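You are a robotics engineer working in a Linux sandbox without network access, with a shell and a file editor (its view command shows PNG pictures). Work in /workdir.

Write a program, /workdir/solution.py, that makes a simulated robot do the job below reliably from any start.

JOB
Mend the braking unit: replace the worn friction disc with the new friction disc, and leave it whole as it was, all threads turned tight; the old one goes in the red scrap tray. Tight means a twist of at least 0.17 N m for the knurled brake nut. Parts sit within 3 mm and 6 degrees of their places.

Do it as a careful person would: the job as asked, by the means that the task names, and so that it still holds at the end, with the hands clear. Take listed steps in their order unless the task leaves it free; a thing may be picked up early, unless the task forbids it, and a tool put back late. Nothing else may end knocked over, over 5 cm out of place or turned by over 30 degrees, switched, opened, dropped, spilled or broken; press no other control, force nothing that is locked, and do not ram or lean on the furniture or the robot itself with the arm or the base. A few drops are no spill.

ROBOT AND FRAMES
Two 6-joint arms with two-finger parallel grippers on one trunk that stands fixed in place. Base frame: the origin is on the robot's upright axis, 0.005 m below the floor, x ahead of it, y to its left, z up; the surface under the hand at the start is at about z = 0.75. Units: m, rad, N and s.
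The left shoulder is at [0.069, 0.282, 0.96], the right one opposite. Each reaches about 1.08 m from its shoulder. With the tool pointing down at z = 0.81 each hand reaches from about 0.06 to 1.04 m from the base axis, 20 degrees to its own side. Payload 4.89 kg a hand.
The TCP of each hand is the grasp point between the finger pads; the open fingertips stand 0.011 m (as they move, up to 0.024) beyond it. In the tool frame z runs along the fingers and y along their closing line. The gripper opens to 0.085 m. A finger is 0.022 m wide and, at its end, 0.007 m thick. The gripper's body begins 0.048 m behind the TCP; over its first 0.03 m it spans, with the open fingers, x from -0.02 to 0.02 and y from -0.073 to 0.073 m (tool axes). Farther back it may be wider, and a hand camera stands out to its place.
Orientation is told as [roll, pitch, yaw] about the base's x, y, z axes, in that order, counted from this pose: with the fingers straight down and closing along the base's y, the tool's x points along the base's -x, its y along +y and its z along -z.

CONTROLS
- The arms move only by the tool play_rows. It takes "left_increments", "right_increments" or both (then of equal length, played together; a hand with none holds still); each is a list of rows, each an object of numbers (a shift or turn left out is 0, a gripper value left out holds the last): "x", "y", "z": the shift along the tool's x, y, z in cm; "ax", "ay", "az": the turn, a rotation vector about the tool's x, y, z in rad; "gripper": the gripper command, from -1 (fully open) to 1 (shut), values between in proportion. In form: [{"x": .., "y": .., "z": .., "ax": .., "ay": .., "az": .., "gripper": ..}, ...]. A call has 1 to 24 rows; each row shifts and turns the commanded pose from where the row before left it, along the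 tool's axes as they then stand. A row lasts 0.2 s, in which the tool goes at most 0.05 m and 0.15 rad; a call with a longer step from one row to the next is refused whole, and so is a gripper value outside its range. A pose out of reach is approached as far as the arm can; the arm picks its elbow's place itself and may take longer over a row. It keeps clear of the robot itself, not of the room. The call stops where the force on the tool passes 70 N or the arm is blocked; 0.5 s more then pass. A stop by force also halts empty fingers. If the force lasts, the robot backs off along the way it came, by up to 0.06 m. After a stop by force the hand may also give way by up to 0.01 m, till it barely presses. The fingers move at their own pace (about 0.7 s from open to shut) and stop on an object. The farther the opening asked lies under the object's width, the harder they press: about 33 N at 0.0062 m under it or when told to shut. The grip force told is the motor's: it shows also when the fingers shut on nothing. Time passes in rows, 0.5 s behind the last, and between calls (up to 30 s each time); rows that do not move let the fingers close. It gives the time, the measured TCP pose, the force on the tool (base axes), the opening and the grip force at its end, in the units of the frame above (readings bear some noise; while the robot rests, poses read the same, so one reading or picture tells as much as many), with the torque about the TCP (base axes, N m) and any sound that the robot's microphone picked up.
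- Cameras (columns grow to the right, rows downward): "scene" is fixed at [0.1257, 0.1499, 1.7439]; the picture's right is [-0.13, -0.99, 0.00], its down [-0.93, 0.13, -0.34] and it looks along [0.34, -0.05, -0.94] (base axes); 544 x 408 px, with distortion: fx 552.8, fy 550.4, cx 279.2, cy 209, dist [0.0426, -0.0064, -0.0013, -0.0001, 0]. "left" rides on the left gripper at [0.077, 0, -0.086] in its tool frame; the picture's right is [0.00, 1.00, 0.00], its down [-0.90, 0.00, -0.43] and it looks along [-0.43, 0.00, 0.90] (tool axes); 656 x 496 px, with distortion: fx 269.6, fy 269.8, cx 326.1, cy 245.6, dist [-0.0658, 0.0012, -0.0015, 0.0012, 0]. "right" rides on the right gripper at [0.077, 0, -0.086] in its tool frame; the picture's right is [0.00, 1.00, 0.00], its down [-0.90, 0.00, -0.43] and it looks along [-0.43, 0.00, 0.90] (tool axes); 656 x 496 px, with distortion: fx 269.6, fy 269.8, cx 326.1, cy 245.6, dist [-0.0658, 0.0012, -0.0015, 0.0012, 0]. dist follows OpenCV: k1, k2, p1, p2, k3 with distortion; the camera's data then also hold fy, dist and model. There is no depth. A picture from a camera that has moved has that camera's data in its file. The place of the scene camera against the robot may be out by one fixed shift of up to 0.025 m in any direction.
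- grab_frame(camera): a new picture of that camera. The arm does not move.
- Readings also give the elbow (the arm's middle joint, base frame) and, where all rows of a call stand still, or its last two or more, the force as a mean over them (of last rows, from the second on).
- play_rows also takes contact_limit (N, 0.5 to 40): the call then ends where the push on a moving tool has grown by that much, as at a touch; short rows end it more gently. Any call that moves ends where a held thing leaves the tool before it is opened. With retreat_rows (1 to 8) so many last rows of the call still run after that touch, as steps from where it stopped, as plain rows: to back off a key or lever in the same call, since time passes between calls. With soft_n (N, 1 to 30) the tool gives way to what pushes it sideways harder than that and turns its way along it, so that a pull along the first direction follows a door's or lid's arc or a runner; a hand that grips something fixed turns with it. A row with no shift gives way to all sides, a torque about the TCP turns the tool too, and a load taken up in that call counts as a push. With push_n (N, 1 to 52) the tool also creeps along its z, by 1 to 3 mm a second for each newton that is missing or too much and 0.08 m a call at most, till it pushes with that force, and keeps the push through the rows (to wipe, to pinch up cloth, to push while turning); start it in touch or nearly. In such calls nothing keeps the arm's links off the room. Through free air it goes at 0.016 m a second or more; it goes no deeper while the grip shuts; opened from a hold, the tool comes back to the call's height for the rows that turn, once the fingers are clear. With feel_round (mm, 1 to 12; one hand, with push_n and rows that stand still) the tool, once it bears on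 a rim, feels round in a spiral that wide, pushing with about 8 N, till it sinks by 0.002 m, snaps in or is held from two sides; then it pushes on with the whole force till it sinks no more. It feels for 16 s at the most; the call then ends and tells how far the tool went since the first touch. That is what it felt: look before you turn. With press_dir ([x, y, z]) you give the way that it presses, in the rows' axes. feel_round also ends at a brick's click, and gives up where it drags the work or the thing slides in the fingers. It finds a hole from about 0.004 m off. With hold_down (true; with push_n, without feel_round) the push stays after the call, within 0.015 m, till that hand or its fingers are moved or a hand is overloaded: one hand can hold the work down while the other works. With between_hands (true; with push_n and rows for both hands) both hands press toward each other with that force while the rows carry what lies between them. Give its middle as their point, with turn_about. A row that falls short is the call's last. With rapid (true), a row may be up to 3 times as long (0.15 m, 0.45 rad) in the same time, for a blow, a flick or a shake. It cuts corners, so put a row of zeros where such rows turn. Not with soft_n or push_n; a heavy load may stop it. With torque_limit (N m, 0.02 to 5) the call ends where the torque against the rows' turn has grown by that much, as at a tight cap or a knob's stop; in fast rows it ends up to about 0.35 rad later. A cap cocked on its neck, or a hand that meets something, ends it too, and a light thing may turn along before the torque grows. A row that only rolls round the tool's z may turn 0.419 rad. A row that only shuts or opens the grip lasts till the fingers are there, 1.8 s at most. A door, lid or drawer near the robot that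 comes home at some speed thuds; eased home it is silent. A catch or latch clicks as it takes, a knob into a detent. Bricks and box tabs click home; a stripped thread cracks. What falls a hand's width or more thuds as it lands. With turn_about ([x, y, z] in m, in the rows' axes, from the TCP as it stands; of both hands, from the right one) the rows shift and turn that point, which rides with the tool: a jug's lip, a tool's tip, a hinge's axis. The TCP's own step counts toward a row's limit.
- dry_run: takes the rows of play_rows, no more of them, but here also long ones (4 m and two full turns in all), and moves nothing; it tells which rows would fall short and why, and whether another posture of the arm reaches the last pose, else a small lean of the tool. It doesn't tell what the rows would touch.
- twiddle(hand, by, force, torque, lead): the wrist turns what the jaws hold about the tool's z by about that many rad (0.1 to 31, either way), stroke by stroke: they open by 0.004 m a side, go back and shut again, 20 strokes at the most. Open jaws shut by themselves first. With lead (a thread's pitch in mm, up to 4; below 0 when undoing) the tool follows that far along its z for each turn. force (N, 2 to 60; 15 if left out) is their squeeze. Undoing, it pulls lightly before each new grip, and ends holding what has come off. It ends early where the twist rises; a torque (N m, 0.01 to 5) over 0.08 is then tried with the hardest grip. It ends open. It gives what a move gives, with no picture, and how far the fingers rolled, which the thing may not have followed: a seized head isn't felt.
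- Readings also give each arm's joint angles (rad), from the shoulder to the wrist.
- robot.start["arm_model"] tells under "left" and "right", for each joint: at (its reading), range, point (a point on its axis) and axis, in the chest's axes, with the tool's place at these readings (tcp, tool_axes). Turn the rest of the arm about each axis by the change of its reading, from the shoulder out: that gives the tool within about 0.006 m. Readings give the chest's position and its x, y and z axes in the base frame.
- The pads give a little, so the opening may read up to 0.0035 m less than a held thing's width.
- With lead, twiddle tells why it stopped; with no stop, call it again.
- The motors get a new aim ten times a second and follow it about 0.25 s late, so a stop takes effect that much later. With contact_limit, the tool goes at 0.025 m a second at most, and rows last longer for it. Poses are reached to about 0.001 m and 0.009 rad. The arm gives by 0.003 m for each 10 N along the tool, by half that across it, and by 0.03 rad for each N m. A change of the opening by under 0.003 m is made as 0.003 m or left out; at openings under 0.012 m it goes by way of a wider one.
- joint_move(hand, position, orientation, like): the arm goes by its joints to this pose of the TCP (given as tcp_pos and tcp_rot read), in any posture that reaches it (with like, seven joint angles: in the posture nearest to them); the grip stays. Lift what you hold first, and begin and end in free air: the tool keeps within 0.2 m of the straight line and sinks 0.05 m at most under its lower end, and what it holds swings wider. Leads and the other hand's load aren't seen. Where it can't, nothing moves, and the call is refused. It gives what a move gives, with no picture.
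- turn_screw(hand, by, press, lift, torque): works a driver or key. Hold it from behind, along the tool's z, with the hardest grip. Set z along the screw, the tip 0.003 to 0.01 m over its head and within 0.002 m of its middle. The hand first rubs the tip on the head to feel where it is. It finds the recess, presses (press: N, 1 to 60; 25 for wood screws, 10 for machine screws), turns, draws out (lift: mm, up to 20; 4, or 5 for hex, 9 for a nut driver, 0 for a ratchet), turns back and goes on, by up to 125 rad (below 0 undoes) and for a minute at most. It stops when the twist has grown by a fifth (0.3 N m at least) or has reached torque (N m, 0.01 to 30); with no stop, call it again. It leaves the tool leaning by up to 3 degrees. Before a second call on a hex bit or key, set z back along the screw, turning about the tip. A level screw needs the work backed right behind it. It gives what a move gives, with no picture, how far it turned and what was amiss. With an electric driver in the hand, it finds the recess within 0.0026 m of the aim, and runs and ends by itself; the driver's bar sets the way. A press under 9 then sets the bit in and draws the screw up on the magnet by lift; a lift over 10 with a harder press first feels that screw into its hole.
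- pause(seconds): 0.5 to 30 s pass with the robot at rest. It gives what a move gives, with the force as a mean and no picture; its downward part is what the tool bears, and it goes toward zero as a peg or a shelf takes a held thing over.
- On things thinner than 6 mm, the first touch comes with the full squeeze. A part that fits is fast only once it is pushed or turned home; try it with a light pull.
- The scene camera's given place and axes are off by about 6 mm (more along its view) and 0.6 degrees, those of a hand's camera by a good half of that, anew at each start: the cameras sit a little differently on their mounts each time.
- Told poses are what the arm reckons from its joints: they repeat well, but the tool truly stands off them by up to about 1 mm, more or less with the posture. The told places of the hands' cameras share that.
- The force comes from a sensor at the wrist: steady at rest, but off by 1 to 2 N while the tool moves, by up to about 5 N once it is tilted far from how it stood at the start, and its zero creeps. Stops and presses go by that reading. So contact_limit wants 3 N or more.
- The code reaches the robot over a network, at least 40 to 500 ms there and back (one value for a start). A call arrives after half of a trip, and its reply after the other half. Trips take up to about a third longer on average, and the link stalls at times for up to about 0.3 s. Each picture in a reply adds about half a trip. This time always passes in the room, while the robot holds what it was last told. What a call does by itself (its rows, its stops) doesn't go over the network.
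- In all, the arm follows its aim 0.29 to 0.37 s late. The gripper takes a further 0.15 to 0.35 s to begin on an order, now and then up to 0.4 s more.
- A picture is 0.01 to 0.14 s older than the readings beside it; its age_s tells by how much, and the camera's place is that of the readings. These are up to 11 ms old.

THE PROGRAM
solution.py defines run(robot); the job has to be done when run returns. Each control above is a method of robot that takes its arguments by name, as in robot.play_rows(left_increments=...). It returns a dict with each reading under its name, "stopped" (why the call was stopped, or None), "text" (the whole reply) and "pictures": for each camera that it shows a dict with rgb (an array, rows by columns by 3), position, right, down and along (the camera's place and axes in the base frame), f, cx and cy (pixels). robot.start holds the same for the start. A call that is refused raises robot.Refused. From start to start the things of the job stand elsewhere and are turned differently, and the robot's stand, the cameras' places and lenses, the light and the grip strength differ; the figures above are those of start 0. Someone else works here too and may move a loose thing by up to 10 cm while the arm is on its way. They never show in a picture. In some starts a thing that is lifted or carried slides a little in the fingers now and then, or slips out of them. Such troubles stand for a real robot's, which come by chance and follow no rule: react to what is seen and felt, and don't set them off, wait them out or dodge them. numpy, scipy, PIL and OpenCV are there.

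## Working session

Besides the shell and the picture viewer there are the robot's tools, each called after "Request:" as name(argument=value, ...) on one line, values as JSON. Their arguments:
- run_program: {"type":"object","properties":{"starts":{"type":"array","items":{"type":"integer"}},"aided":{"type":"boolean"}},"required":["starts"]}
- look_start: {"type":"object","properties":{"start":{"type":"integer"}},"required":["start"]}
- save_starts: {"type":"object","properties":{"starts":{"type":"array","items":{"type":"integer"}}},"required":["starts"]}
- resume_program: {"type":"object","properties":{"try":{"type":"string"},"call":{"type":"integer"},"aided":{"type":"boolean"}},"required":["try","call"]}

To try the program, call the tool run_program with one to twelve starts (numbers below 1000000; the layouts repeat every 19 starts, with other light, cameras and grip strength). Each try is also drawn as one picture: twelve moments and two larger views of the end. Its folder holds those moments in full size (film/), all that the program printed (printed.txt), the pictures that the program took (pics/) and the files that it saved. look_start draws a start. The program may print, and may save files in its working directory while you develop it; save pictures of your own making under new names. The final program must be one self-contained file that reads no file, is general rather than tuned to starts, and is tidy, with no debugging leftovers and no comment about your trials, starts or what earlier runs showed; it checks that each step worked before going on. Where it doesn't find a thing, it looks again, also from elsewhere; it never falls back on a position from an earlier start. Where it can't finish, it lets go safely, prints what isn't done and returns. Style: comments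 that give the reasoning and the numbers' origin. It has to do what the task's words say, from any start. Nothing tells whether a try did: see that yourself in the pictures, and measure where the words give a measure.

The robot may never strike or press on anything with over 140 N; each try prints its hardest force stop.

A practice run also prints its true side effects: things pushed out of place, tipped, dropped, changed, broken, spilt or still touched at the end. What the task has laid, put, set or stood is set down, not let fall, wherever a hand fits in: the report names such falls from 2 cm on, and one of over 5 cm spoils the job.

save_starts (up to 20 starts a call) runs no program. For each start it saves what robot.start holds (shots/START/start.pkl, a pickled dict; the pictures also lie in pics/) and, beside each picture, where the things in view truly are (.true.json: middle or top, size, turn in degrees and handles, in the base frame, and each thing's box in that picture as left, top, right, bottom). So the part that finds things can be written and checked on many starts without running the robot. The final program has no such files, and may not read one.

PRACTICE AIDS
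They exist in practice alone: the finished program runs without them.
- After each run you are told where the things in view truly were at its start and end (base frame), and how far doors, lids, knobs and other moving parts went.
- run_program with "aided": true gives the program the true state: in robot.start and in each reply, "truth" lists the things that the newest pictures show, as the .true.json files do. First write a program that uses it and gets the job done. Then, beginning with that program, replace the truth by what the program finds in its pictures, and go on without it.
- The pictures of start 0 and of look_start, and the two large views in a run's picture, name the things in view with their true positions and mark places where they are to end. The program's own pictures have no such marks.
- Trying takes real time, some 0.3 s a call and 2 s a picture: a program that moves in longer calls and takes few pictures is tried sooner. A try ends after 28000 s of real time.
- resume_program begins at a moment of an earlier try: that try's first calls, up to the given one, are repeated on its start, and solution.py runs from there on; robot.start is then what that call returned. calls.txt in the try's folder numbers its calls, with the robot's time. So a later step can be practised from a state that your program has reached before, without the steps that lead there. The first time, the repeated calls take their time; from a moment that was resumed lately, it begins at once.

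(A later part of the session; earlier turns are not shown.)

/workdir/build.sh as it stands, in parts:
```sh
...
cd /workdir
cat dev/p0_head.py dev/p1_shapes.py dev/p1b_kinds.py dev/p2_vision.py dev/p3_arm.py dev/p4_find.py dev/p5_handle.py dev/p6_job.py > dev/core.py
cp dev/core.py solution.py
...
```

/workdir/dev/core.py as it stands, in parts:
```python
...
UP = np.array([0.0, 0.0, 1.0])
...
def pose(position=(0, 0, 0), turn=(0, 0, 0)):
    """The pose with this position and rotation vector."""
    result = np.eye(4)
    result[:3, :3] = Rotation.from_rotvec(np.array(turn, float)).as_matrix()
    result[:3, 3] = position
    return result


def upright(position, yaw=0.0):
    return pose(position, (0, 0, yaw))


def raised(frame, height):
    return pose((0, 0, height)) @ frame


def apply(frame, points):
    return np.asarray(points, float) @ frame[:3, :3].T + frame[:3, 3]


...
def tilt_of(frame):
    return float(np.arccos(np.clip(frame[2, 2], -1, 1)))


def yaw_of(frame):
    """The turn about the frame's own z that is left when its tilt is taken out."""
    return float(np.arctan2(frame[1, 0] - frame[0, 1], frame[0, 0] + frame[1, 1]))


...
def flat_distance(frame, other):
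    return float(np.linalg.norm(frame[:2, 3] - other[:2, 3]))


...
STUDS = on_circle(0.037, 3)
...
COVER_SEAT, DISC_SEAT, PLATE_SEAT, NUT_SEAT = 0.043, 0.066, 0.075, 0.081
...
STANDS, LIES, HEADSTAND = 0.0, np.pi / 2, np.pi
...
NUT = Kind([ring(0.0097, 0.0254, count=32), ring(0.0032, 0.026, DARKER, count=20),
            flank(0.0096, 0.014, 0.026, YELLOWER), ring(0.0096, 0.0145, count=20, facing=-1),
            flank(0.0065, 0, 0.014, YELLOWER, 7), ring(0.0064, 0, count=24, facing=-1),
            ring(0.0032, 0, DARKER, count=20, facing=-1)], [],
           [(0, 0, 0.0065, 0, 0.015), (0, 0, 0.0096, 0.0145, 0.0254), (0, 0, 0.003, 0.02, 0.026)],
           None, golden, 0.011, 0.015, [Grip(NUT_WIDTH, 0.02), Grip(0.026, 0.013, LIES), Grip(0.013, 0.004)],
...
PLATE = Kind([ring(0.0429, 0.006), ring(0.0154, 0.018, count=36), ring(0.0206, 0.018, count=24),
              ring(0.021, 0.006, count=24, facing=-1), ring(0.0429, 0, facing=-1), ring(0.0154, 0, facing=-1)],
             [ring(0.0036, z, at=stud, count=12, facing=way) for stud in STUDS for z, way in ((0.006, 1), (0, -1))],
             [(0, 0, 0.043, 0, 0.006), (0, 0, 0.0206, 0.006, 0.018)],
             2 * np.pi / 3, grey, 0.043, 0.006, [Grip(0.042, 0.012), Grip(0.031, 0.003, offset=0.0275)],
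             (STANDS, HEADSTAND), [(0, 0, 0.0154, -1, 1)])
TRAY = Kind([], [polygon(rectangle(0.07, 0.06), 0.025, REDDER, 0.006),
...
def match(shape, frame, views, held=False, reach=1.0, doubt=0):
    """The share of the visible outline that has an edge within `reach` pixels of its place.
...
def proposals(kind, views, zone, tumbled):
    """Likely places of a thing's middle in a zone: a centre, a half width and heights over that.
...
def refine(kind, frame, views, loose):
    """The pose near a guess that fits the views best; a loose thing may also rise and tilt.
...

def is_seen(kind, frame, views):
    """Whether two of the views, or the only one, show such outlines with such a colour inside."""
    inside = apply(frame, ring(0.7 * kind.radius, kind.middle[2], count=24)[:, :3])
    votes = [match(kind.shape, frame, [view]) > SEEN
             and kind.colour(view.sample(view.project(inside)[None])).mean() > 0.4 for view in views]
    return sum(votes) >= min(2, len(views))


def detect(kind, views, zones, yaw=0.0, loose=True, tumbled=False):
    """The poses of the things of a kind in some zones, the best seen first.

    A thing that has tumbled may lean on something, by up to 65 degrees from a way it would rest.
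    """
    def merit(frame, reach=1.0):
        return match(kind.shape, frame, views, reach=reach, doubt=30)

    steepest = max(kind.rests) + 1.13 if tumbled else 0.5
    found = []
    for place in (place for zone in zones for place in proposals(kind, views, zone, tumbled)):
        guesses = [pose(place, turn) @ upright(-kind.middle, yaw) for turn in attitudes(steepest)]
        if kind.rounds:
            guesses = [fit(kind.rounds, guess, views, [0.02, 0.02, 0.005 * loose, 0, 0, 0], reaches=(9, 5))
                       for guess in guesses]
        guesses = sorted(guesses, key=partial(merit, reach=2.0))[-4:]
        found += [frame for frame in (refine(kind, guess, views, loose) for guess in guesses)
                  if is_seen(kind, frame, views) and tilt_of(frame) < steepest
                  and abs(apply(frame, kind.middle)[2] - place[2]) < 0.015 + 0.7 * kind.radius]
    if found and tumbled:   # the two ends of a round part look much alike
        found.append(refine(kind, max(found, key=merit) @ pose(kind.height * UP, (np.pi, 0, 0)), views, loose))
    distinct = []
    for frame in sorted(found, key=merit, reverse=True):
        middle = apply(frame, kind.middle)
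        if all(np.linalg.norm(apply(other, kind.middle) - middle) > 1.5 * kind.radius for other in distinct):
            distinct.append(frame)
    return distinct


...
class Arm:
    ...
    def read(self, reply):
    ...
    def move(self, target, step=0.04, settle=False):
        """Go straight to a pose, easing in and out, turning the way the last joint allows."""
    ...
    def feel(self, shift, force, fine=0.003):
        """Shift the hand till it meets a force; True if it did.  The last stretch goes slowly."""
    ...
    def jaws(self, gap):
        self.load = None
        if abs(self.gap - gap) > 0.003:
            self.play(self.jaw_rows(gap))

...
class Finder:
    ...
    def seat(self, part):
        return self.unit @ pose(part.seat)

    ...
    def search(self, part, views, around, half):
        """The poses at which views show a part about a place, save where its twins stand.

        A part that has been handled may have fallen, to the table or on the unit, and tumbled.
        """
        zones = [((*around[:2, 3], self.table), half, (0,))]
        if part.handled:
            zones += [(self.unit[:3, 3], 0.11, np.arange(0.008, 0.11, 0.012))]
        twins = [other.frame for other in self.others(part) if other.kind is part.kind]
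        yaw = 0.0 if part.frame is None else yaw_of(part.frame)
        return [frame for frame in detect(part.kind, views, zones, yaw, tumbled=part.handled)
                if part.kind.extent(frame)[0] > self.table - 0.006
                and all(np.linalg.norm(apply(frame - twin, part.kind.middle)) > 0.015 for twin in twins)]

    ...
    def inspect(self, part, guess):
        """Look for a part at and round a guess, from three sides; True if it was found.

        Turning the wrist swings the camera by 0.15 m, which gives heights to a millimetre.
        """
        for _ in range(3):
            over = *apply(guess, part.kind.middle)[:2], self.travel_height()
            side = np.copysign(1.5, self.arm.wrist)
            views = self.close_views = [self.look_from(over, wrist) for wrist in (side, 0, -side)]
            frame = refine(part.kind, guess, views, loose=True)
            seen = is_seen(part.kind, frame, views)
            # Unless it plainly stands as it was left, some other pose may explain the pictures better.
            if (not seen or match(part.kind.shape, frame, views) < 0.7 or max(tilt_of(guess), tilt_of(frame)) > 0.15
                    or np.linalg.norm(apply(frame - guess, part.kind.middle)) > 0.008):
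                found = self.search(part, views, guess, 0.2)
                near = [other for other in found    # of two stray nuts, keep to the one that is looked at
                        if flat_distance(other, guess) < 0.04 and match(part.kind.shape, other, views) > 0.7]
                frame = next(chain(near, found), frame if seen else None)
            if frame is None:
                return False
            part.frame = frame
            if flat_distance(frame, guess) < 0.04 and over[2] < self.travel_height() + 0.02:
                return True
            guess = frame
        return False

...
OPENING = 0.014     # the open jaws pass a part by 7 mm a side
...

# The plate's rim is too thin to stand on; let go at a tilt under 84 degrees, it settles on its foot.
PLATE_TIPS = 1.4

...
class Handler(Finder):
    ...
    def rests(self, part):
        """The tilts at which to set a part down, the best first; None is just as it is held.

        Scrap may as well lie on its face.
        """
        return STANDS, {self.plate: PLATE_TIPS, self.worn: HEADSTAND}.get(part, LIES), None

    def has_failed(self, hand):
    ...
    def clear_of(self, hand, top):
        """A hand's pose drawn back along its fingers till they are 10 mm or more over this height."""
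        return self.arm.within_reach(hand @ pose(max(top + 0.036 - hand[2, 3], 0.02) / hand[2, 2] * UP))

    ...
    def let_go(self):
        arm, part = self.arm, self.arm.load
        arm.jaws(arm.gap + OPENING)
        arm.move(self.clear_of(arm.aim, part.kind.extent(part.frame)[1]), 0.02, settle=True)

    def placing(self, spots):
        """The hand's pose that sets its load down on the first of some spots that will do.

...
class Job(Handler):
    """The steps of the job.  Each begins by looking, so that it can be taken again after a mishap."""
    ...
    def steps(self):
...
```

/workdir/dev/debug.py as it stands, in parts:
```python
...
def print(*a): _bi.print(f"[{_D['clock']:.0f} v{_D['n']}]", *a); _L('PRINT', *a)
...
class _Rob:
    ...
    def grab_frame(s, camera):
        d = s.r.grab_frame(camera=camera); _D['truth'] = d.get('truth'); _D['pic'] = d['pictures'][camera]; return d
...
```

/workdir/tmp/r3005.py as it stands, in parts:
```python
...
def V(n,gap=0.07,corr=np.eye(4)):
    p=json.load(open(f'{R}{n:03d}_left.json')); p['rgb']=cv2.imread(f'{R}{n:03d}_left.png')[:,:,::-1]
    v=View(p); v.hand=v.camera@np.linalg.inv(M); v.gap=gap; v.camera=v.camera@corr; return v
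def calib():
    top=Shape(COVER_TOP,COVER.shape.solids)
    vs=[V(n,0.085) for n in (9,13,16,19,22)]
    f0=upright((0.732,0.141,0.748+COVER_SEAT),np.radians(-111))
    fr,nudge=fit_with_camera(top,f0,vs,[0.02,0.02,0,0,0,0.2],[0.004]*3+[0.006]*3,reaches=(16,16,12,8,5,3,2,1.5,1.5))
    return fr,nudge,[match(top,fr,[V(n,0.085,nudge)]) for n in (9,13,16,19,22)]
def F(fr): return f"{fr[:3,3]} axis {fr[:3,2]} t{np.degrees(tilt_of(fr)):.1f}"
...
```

View /workdir/tmp/m.png

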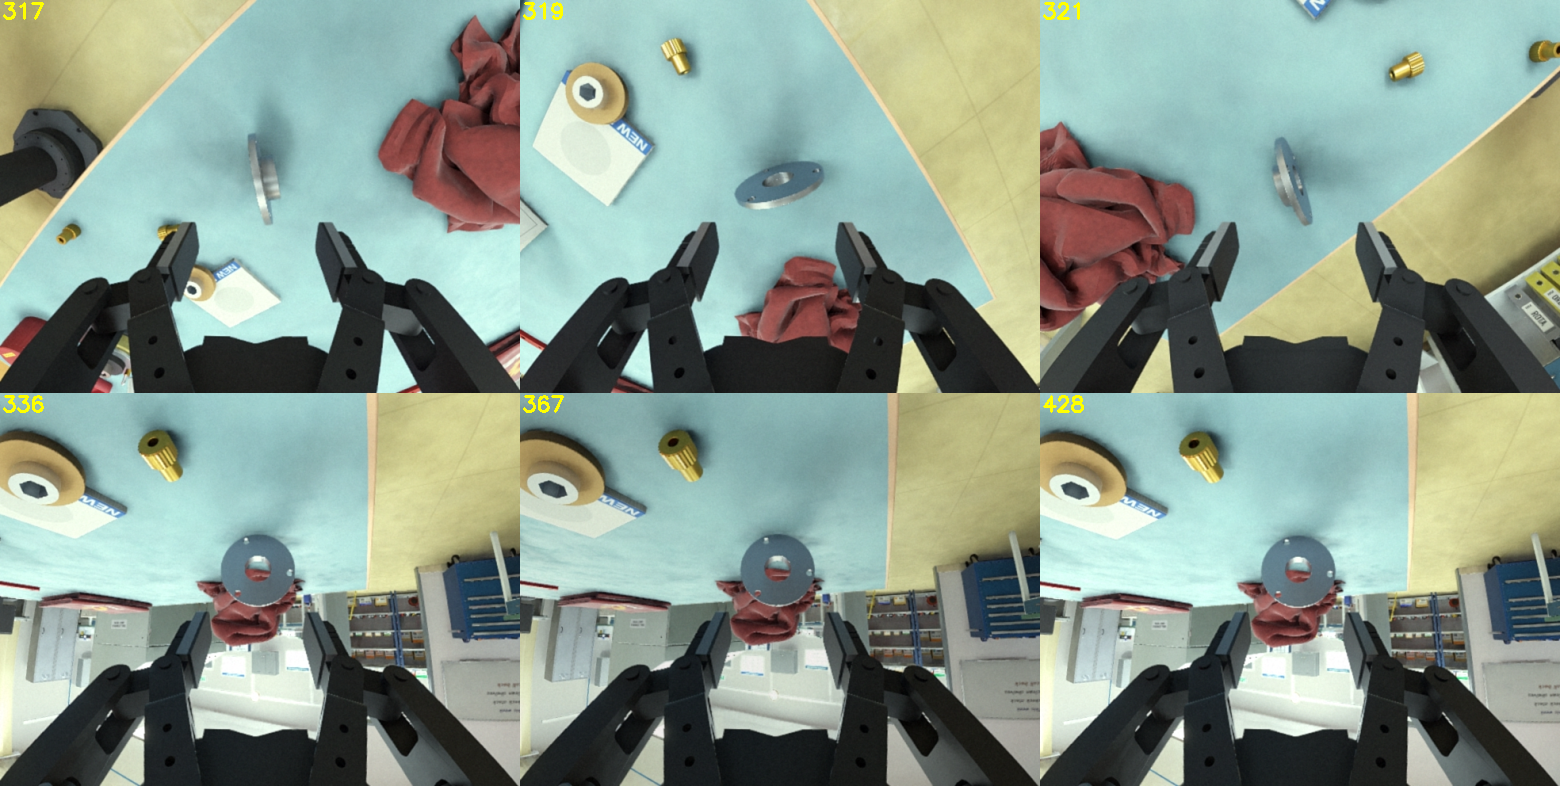

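```bash
cd /workdir && md5sum solution.py && cd tmp && cat > r3005d.py <<'E'
from r3005 import *
import core,time
fr,C,q=calib()
true=pose((0.8559,0.5082,0.791),np.pi/2*np.array([-0.5325,0.8464,0]))
mid=apply(true,PLATE.middle)
SETS=((285,287,289),(293,295),(307,309),(311,313),(317,319,321),(357,359,361))
for ns in SETS:
    vs=[V(n,0.07,C) for n in ns]
    a=refine(PLATE,true,vs,True); b=refine(PLATE,true@pose(0.006*UP,(np.pi,0,0)),vs,True)
    back=[refine(PLATE,b@pose(h*UP,(np.pi,0,0)),vs,True) for h in (0.018,0.006)]
    print(ns,*[(n,round(match(PLATE.shape,f,vs,doubt=30),2),bool(is_seen(PLATE,f,vs))) for n,f in zip(('true','swapped','back18','back6'),(a,b,*back))])
def rim(kind, colours, shown, step, squashes):
    slopes = sum(cv2.Sobel(colours, -1, *way, scale=1 / 8) * unit for way, unit in (((1, 0), 1), ((0, 1), 1j)))
    edges = (slopes ** 2).sum(2)
    edges = edges * shown / (np.abs(edges) + 50)
    size = int(kind.radius / step) + 2
    y, x = np.mgrid[-size:size + 1, -size:size + 1] * step
    scores = []
    for squash in squashes:
        for turn in np.exp(1j * np.linspace(0, np.pi, 1 if squash==1 else 6 if squash>0.6 else 12,endpoint=False)):
            place = (x + 1j * y) / turn
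            weight = np.exp(-((np.hypot(place.real, place.imag / squash) - kind.radius) / step) ** 2)
            wanted = np.exp(2j * np.angle((place.real + 1j * place.imag / squash ** 2) * turn))
            scores.append(sum(cv2.filter2D(part(edges).astype(np.float32), -1, part(wanted) * weight / weight.sum()) for part in (np.real, np.imag)))
    return np.max(scores, axis=0)
for sq in ((1,.88,.76,.62),(1,.88,.76,.62,.4),(1,.88,.76,.62,.45,.25),(.45,.25)):
  print(sq)
  for ns in SETS:
    vs=[V(n,0.07,C) for n in ns]; half=0.2 if len(ns)==3 else 0.45
    core.rim_score=lambda k,c,s,st,squashes: rim(k,c,s,st,sq)
    c=np.mean([v.hand[:2,3] for v in vs],0)
    ps=list(proposals(PLATE,vs,((*c,0.748),half,(0.037,)),True))
    print('  ',ns,[int(1000*np.linalg.norm(p-mid)) for p in ps])
E
time python3 r3005d.py
```

```text
9fa93e6c065a6032557d92dac60cb228  solution.py
(285, 287, 289) ('true', 0.51, True) ('swapped', 0.4, True) ('back18', 0.2, False) ('back6', 0.53, True)
(293, 295) ('true', 0.54, True) ('swapped', 0.46, True) ('back18', 0.21, False) ('back6', 0.55, True)
(307, 309) ('true', 0.63, True) ('swapped', 0.5, True) ('back18', 0.26, False) ('back6', 0.63, True)
(311, 313) ('true', 0.59, True) ('swapped', 0.51, True) ('back18', 0.42, True) ('back6', 0.6, True)
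(317, 319, 321) ('true', 0.57, True) ('swapped', 0.43, True) ('back18', 0.19, False) ('back6', 0.53, True)
(357, 359, 361) ('true', 0.59, True) ('swapped', 0.46, True) ('back18', 0.16, False) ('back6', 0.57, True)
(1, 0.88, 0.76, 0.62)
   (285, 287, 289) [165, 5, 124, 135, 197, 118, 210, 166, 181, 73]
   (293, 295) [429, 190, 138, 406, 190, 380, 342, 10, 213, 211]
   (307, 309) [142, 264, 206, 200, 279, 2, 232, 288, 178, 211]
   (311, 313) [404, 427, 415, 1, 204, 484, 128, 458, 389, 381]
   (317, 319, 321) [130, 200, 216, 7, 22, 156, 142, 191, 113, 186]
   (357, 359, 361) [131, 11, 217, 201, 121, 17, 113, 156, 194, 191]
(1, 0.88, 0.76, 0.62, 0.4)
   (285, 287, 289) [6, 201, 130, 224, 160, 165, 128, 115, 29, 24]
   (293, 295) [429, 190, 1, 396, 266, 397, 138, 199, 310, 370]
   (307, 309) [275, 10, 142, 152, 276, 206, 280, 17, 200, 297]
   (311, 313) [404, 1, 427, 415, 204, 431, 484, 377, 404, 447]
   (317, 319, 321) [10, 200, 130, 211, 138, 21, 197, 155, 115, 148]
   (357, 359, 361) [5, 199, 134, 210, 139, 22, 197, 112, 144, 22]
(1, 0.88, 0.76, 0.62, 0.45, 0.25)
   (285, 287, 289) [197, 6, 239, 146, 202, 204, 175, 20, 130, 144]
   (293, 295) [429, 2, 292, 190, 287, 216, 399, 265, 394, 22]
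   (307, 309) [11, 237, 200, 269, 142, 159, 262, 326, 294, 19]
   (311, 313) [4, 404, 427, 415, 302, 325, 204, 300, 377, 421]
   (317, 319, 321) [5, 200, 202, 133, 219, 216, 138, 236, 173, 119]
   (357, 359, 361) [5, 134, 201, 199, 218, 219, 139, 175, 258, 241]
(0.45, 0.25)
   (285, 287, 289) [197, 6, 239, 146, 202, 204, 175, 20, 144, 160]
   (293, 295) [2, 292, 287, 216, 427, 399, 265, 394, 22, 248]
   (307, 309) [11, 237, 200, 276, 159, 262, 326, 136, 303, 19]
   (311, 313) [4, 302, 325, 300, 377, 421, 404, 427, 404, 331]
   (317, 319, 321) [5, 200, 202, 219, 130, 216, 151, 236, 173, 119]
   (357, 359, 361) [5, 201, 199, 218, 132, 219, 151, 175, 258, 241]
real	0m13.286s
user	0m15.742s
sys	0m0.112s
```

```bash
cd /workdir && for f in $(grep -l "inspect the pressure plate True.*truetilt 1[78]" runs/*/log.txt); do echo $f; grep "inspect the pressure plate\|placing the pressure\|grasp the pressure" $f | sed 's/\[ *-\?[0-9.]*[ ,][^]]*\]//g' | cut -c1-130 | head -9; done 2>&1 | head -70
```

```text
runs/015_start43/log.txt
[528] grasp the pressure plate  y30.0 t0.0 0.042 hand  y-58.0 t0.0 room 0.0103
[542] placing the pressure plate 34 hand  y-44.8 t0.0 part  y-74.8 t0.0
[583] inspect the pressure plate True  y-75.1 t0.0  ERR  yaw -0.1 truetilt 0
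[583] grasp the pressure plate  y30.0 t0.0 0.042 hand  y-45.1 t0.0 room 0.0105
[621] placing the pressure plate 18 hand  y-56.3 t0.0 part  y-86.3 t0.0
[780] inspect the pressure plate True  y-90.4 t0.0  ERR  yaw -0.4 truetilt 0
[780] grasp the pressure plate  y30.0 t0.0 0.042 hand  y-60.4 t0.0 room 0.0109
[860] inspect the pressure plate True  y-27.7 t0.0  ERR  yaw -59.7 truetilt 180
[860] grasp the pressure plate  y30.0 t0.0 0.042 hand  y2.3 t0.0 room 0.0233
runs/016_start62/log.txt
[575] grasp the pressure plate  y30.0 t0.0 0.042 hand  y-58.1 t0.0 room 0.0103
[587] placing the pressure plate 45 hand  y-45.1 t0.0 part  y-75.1 t0.0
[660] inspect the pressure plate True  y-97.1 t180.0  ERR  yaw -4.1 truetilt 180
[660] grasp the pressure plate  y135.0 t131.2 0.031 hand  y-47.5 t48.8 room 0.0039
[675] placing the pressure plate 46 hand  y153.5 t51.0 part  y18.5 t80.2
runs/019_start59/log.txt
[418] grasp the pressure plate  y90.0 t0.0 0.042 hand  y-9.1 t0.0 room 0.0103
[427] placing the pressure plate 12 hand  y-47.5 t0.0 part  y-137.5 t0.0
[499] inspect the pressure plate True  y180.0 t180.0  ERR  yaw 12.0 truetilt 180
[499] grasp the pressure plate  y90.0 t127.5 0.031 hand  y138.3 t52.5 room 0.0017
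[544] placing the pressure plate 15 hand  y-46.7 t47.3 part  y-136.7 t80.2
[604] inspect the pressure plate True  y-136.5 t0.0  ERR  yaw -0.5 truetilt 0
[604] grasp the pressure plate  y90.0 t0.0 0.042 hand  y-46.5 t0.0 room 0.0106
[618] placing the pressure plate 15 hand  y-6.4 t0.0 part  y-96.4 t0.0
[1259] inspect the pressure plate True  y-95.8 t0.0  ERR  yaw 0.2 truetilt 0
runs/019_start62/log.txt
[420] grasp the pressure plate  y30.0 t0.0 0.042 hand  y-58.2 t0.0 room 0.0103
[431] placing the pressure plate 43 hand  y-3.0 t0.0 part  y-33.0 t0.0
[504] inspect the pressure plate True  y166.0 t180.0  
[504] grasp the pressure plate  y30.0 t131.2 0.031 hand  y-16.9 t48.8 room 0.0037
[550] placing the pressure plate 51 hand  y-168.0 t51.0 part  y162.0 t80.2
[610] inspect the pressure plate True  y26.6 t180.0  ERR  yaw -51.4 truetilt 180
[640] grasp the pressure plate  y-180.0 t127.5 0.031 hand  y-162.4 t52.5 room 0.0106
[657] placing the pressure plate 41 hand  y-22.5 t47.3 part  y157.5 t80.2
[730] inspect the pressure plate True  y166.0 t0.0  ERR  yaw 0.0 truetilt 0
runs/019_start71/log.txt
[528] grasp the pressure plate  y150.0 t0.0 0.042 hand  y15.2 t0.0 room 0.0103
[539] placing the pressure plate 53 hand  y-0.0 t0.0 part  y-150.0 t0.0
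[611] inspect the pressure plate True  y41.2 t180.0  ERR  yaw 38.2 truetilt 180
[611] grasp the pressure plate  y-0.0 t127.5 0.031 hand  y-176.8 t52.5 room 0.0111
[657] placing the pressure plate 55 hand  y14.5 t47.3 part  y14.5 t80.2
[718] inspect the pressure plate True  y14.3 t0.0  ERR  yaw 0.3 truetilt 0
[718] grasp the pressure plate  y0.0 t0.0 0.042 hand  y14.3 t0.0 room 0.0109
[732] placing the pressure plate 55 hand  y14.5 t0.0 part  y14.5 t0.0
[1475] inspect the pressure plate True  y14.3 t0.0  ERR  yaw 0.3 truetilt 0
runs/020_start58/log.txt
[446] grasp the pressure plate  y30.0 t0.0 0.042 hand  y-9.3 t0.0 room 0.0103
[456] placing the pressure plate 65 hand  y-33.3 t0.0 part  y-63.3 t0.0
[521] inspect the pressure plate True  y-59.7 t10.2  ERR  yaw 0.3 truetilt 10
[521] grasp the pressure plate  y79.3 t0.0 0.042 hand  y19.6 t10.2 room 0.01
[561] placing the pressure plate 70 hand  y-33.6 t0.0 part  y-113.0 t0.0
[1362] inspect the pressure plate True  y-112.0 t0.0  ERR  yaw 0.0 truetilt 0
[1362] grasp the pressure plate  y90.0 t0.0 0.042 hand  y-22.0 t0.0 room 0.0117
[1404] inspect the pressure plate False
[1499] inspect the pressure plate True  y0.0 t180.0  ERR  yaw -45.0 truetilt 180
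runs/020_start73/log.txt
[527] grasp the pressure plate  y90.0 t0.0 0.042 hand  y-8.6 t0.0 room 0.0103
[537] placing the pressure plate 96 hand  y17.7 t0.0 part  y-72.3 t0.0
[609] inspect the pressure plate True  y-75.1 t172.0  ERR  yaw -34.1 truetilt 172
[609] grasp the pressure plate  y-102.8 t131.2 0.031 hand  y-1.7 t49.2 room 0.0058
[689] inspect the pressure plate True  y-71.6 t171.9  ERR  yaw -30.6 truetilt 172
[689] grasp the pressure plate  y90.5 t127.5 0.031 hand  y164.8 t50.8 room 0.0036
[778] inspect the pressure plate True  y-71.7 t171.8  ERR  yaw -30.7 truetilt 172
[778] grasp the pressure plate  y90.5 t127.5 0.031 hand  y164.7 t50.8 room 0.0035
[863] inspect the pressure plate True  y-72.6 t171.5  ERR  yaw -31.6 truetilt 172
runs/020_start74/log.txt
[484] grasp the pressure plate  y30.0 t0.0 0.042 hand  y-45.0 t0.0 room 0.0103
[493] placing the pressure plate 29 hand  y37.9 t0.0 part  y7.9 t0.0
[559] inspect the pressure plate True  y-90.0 t180.0  ERR  yaw -16.0 truetilt 180
```

```bash
cd /workdir && python3 - <<'E'
def sub(f,a,b):
    s=open(f).read(); assert s.count(a)==1,(f,a); open(f,'w').write(s.replace(a,b))
sub('dev/p1b_kinds.py',"             (STANDS, HEADSTAND), [(0, 0, 0.0154, -1, 1)])","             (STANDS, LIES, HEADSTAND), [(0, 0, 0.0154, -1, 1)])")
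sub('dev/p2_vision.py','''def is_seen(kind, frame, views):''','''def either_way(kind, frame, views):
    """A pose or its reverse, whichever fits better: the two ends of a round part look much alike.

    It is turned over within its whole height, and so that its lowest step stays where it is.
    """
    reverses = [refine(kind, frame @ pose(height * UP, (np.pi, 0, 0)), views, loose=True)
                for height in (kind.height, kind.shape.solids[0][4])]
    return max([frame, *reverses], key=lambda way: match(kind.shape, way, views, doubt=30))


def is_seen(kind, frame, views):''')
sub('dev/p2_vision.py','''    if found and tumbled:   # the two ends of a round part look much alike
        found.append(refine(kind, max(found, key=merit) @ pose(kind.height * UP, (np.pi, 0, 0)), views, loose))
''','''    if found and tumbled:
        found.append(either_way(kind, max(found, key=merit), views))
''')
sub('dev/p4_find.py','''        zones = [((*around[:2, 3], self.table), half, (0,))]
        if part.handled:
            zones += [(self.unit[:3, 3], 0.11, np.arange(0.008, 0.11, 0.012))]
''','''        centre = *around[:2, 3], self.table
        zones = [(centre, half, (0,))]
        if part.handled:
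            zones += [(self.unit[:3, 3], 0.11, np.arange(0.008, 0.11, 0.012))]
            if part.kind.radius > part.kind.height:     # a flat part may have stayed up on its rim
                zones += [(centre, half, (part.kind.radius - part.kind.middle[2],))]
''')
sub('dev/p4_find.py','''                found = self.search(part, views, guess, 0.2)
                near = [other for other in found    # of two stray nuts, keep to the one that is looked at
                        if flat_distance(other, guess) < 0.04 and match(part.kind.shape, other, views) > 0.7]
                frame = next(chain(near, found), frame if seen else None)
''','''                found = self.search(part, views, guess, 0.2)
                near = [other for other in found    # of two stray nuts, keep to the one that is looked at
                        if flat_distance(other, guess) < 0.04 and match(part.kind.shape, other, views) > 0.7]
                if seen and not found:
                    found = [either_way(part.kind, frame, views) if part.handled else frame]
                frame = next(chain(near, found), None)
''')
sub('dev/p5_handle.py','''# The plate's rim is too thin to stand on; let go at a tilt under 84 degrees, it settles on its foot.
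''','''# The plate is not safe on its thin rim; let go at a tilt under 84 degrees, it settles on its foot.
''')
sub('dev/p5_handle.py','''        Scrap may as well lie on its face.
        """
        return STANDS, {self.plate: PLATE_TIPS, self.worn: HEADSTAND}.get(part, LIES), None
''','''        Scrap may as well lie on its face.  The plate is let go as flat as a hand leaning by 45 degrees gets it.
        """
        slant = np.clip(tilt_of(self.arm.grip) - np.pi / 4, 0, PLATE_TIPS) if self.arm.load else PLATE_TIPS
        return STANDS, {self.plate: slant, self.worn: HEADSTAND}.get(part, LIES), None
''')
sub('dev/p5_handle.py','''        arm.jaws(arm.gap + OPENING)
        arm.move(self.clear_of(arm.aim,''','''        arm.jaws(arm.gap + OPENING)
        if part is self.plate and tilt_of(arm.grip) > LIES:
            # It leans on the finger in its bore, which would draw it upright again if it rose at once.
            arm.feel(0.03 * arm.aim[:3, 2] * (1, 1, 0), 8)
        arm.move(self.clear_of(arm.aim,''')
E
cat dev/p0_head.py dev/p1_shapes.py dev/p1b_kinds.py dev/p2_vision.py dev/p3_arm.py dev/p4_find.py dev/p5_handle.py dev/p6_job.py > dev/core.py
cd tmp && cat > r3005e.py <<'E'
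from r3005 import *
import time
fr,C,q=calib()
unit=raised(fr,-COVER_SEAT); v=V(107,0.07,C)
sc=[np.mean([match(NUT.shape,unit@upright((0,0,0),t)@pose((*s,NUT_SEAT)),[v],reach=2.0) for s in STUDS]) for t in (0,np.pi)]
unit=unit@upright((0,0,0),np.pi*np.argmax(sc)); print(sc)
for ns in ((285,287,289),(293,295),(307,309),(311,313),(317,319,321),(357,359,361),(388,390,392)):
    vs=[V(n,0.07,C) for n in ns]; half=0.2 if len(ns)==3 else 0.45
    c=(*np.mean([v.hand[:2,3] for v in vs],0),0.748); t=time.time()
    found=detect(PLATE,vs,[(c,half,(0,)),(unit[:3,3],0.11,np.arange(0.008,0.11,0.012)),(c,half,(0.037,))],0,tumbled=True)
    print(ns,round(time.time()-t),[(F(f),round(match(PLATE.shape,f,vs),2)) for f in found])
open('/workdir/dev/res3005.py','w').write(f'''

def run(robot):
    for c in ('left','right'): robot.start['pictures'][c]=robot.grab_frame(camera=c)['pictures'][c]
    j=_D['job']=Job(_Rob(robot))
    j.table={unit[2,3]}; j.unit=np.array({unit.tolist()}); j.arm.correction=np.array({C.tolist()})
    j.fitted={{j.worn}}; j.worn.frame=j.seat(j.worn)
    for p,xy in ((j.cover,(0.554,0.012)),(j.nuts[0],(0.691,-0.021)),(j.nuts[1],(0.74,0.33)),(j.nuts[2],(0.68,0.33)),(j.plate,(0.893,0.485))): p.frame=upright((*xy,j.table),yaw_of(j.unit)); p.handled=True
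    j.cover.frame=upright((0.554,0.012,j.table),yaw_of(j.unit)-np.radians(22))
    j.new.frame=upright((0.829,0.314,0.755),0); j.tray.frame=upright((0.617,-0.187,j.table),np.radians(-124))
    st=j.steps(); st=[st[2]]+st[10:]; j.steps=lambda: st
    j.run()
''')
E
python3 r3005e.py; cd .. && ./build.sh debug res3005
```

```text
[np.float64(0.8867437228589153), np.float64(0.18406427449559018)]
(285, 287, 289) 25 [('[0.8559 0.5085 0.7917] axis [ 0.8486  0.529  -0.    ] t90.0', 0.83)]
(293, 295) 26 []
(307, 309) 19 [('[0.8554 0.5287 0.7411] axis [0.8491 0.5282 0.    ] t90.0', 0.62)]
(311, 313) 28 [('[0.8563 0.5086 0.7899] axis [0.8479 0.5301 0.    ] t90.0', 0.98)]
(317, 319, 321) 25 [('[0.856  0.5082 0.791 ] axis [ 0.8475  0.5309 -0.    ] t90.0', 0.88)]
(357, 359, 361) 25 []
(388, 390, 392) 25 []
```

Request:
resume_program(try="036_start3005", call=237, aided=true)

```text
start 3005: the program ran to its end; ended at 1205 s after 222 calls; force stops 0; side effects: master gauge tipped; master gauge was pushed out of place; picture: runs/037_start3005/film.png
truly, at the start (base frame, m): braking unit middle [0.732, 0.141, 0.793], turned -111.0 degrees; new friction disc middle [0.829, 0.314, 0.765], turned -147.0 degrees; red brake cover middle [0.732, 0.141, 0.837], turned -111.0 degrees; red scrap tray top [0.617, -0.187, 0.752], turned -124.0 degrees; red scrap tray middle [0.617, -0.187, 0.76], turned -124.0 degrees
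truly, at the end (base frame, m): braking unit middle [0.732, 0.141, 0.793], turned -111.0 degrees; new friction disc middle [0.829, 0.314, 0.765], turned -147.0 degrees; knurled brake nut middle [0.691, -0.021, 0.761], turned 163.0 degrees; knurled brake nut middle [0.779, 0.391, 0.758], turned 128.0 degrees; knurled brake nut middle [0.646, 0.335, 0.761], turned -81.0 degrees; red brake cover middle [0.554, 0.012, 0.794], turned -133.0 degrees; worn friction disc middle [0.731, 0.141, 0.824], turned -111.0 degrees; red scrap tray top [0.617, -0.187, 0.752], turned -124.0 degrees; brake leaflet middle [0.955, -0.005, 0.881], turned -133.0 degrees; spares board middle [0.889, 0.296, 0.752], turned -121.0 degrees
[877 v22] take the pressure plate off: the place for the pressure plate is not clear
[916 v25] take the pressure plate off: the pressure plate has slipped out of the fingers
[962 v30] take the pressure plate off: the jaws missed the pressure plate
[985 v32] take the pressure plate off: the jaws missed the pressure plate
[1016 v35] take the pressure plate off: the jaws missed the pressure plate
[1047 v38] take the pressure plate off: the jaws missed the pressure plate
[1071 v40] take the pressure plate off: the jaws missed the pressure plate
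[1095 v42] take the pressure plate off: the jaws missed the pressure plate
[1119 v44] take the pressure plate off: the jaws missed the pressure plate
[1150 v47] take the pressure plate off: the jaws missed the pressure plate
[1174 v49] take the pressure plate off: the jaws missed the pressure plate
[1198 v51] take the pressure plate off: the jaws missed the pressure plate
[1198 v51] Not done: take the pressure plate off; put the worn disc in the scrap tray; fit the new disc; fit the pressure plate; fit and tighten nut 1; fit and tighten nut 2; fit and tighten nut 3; fit the cover; press the cover home; take the hand away
```

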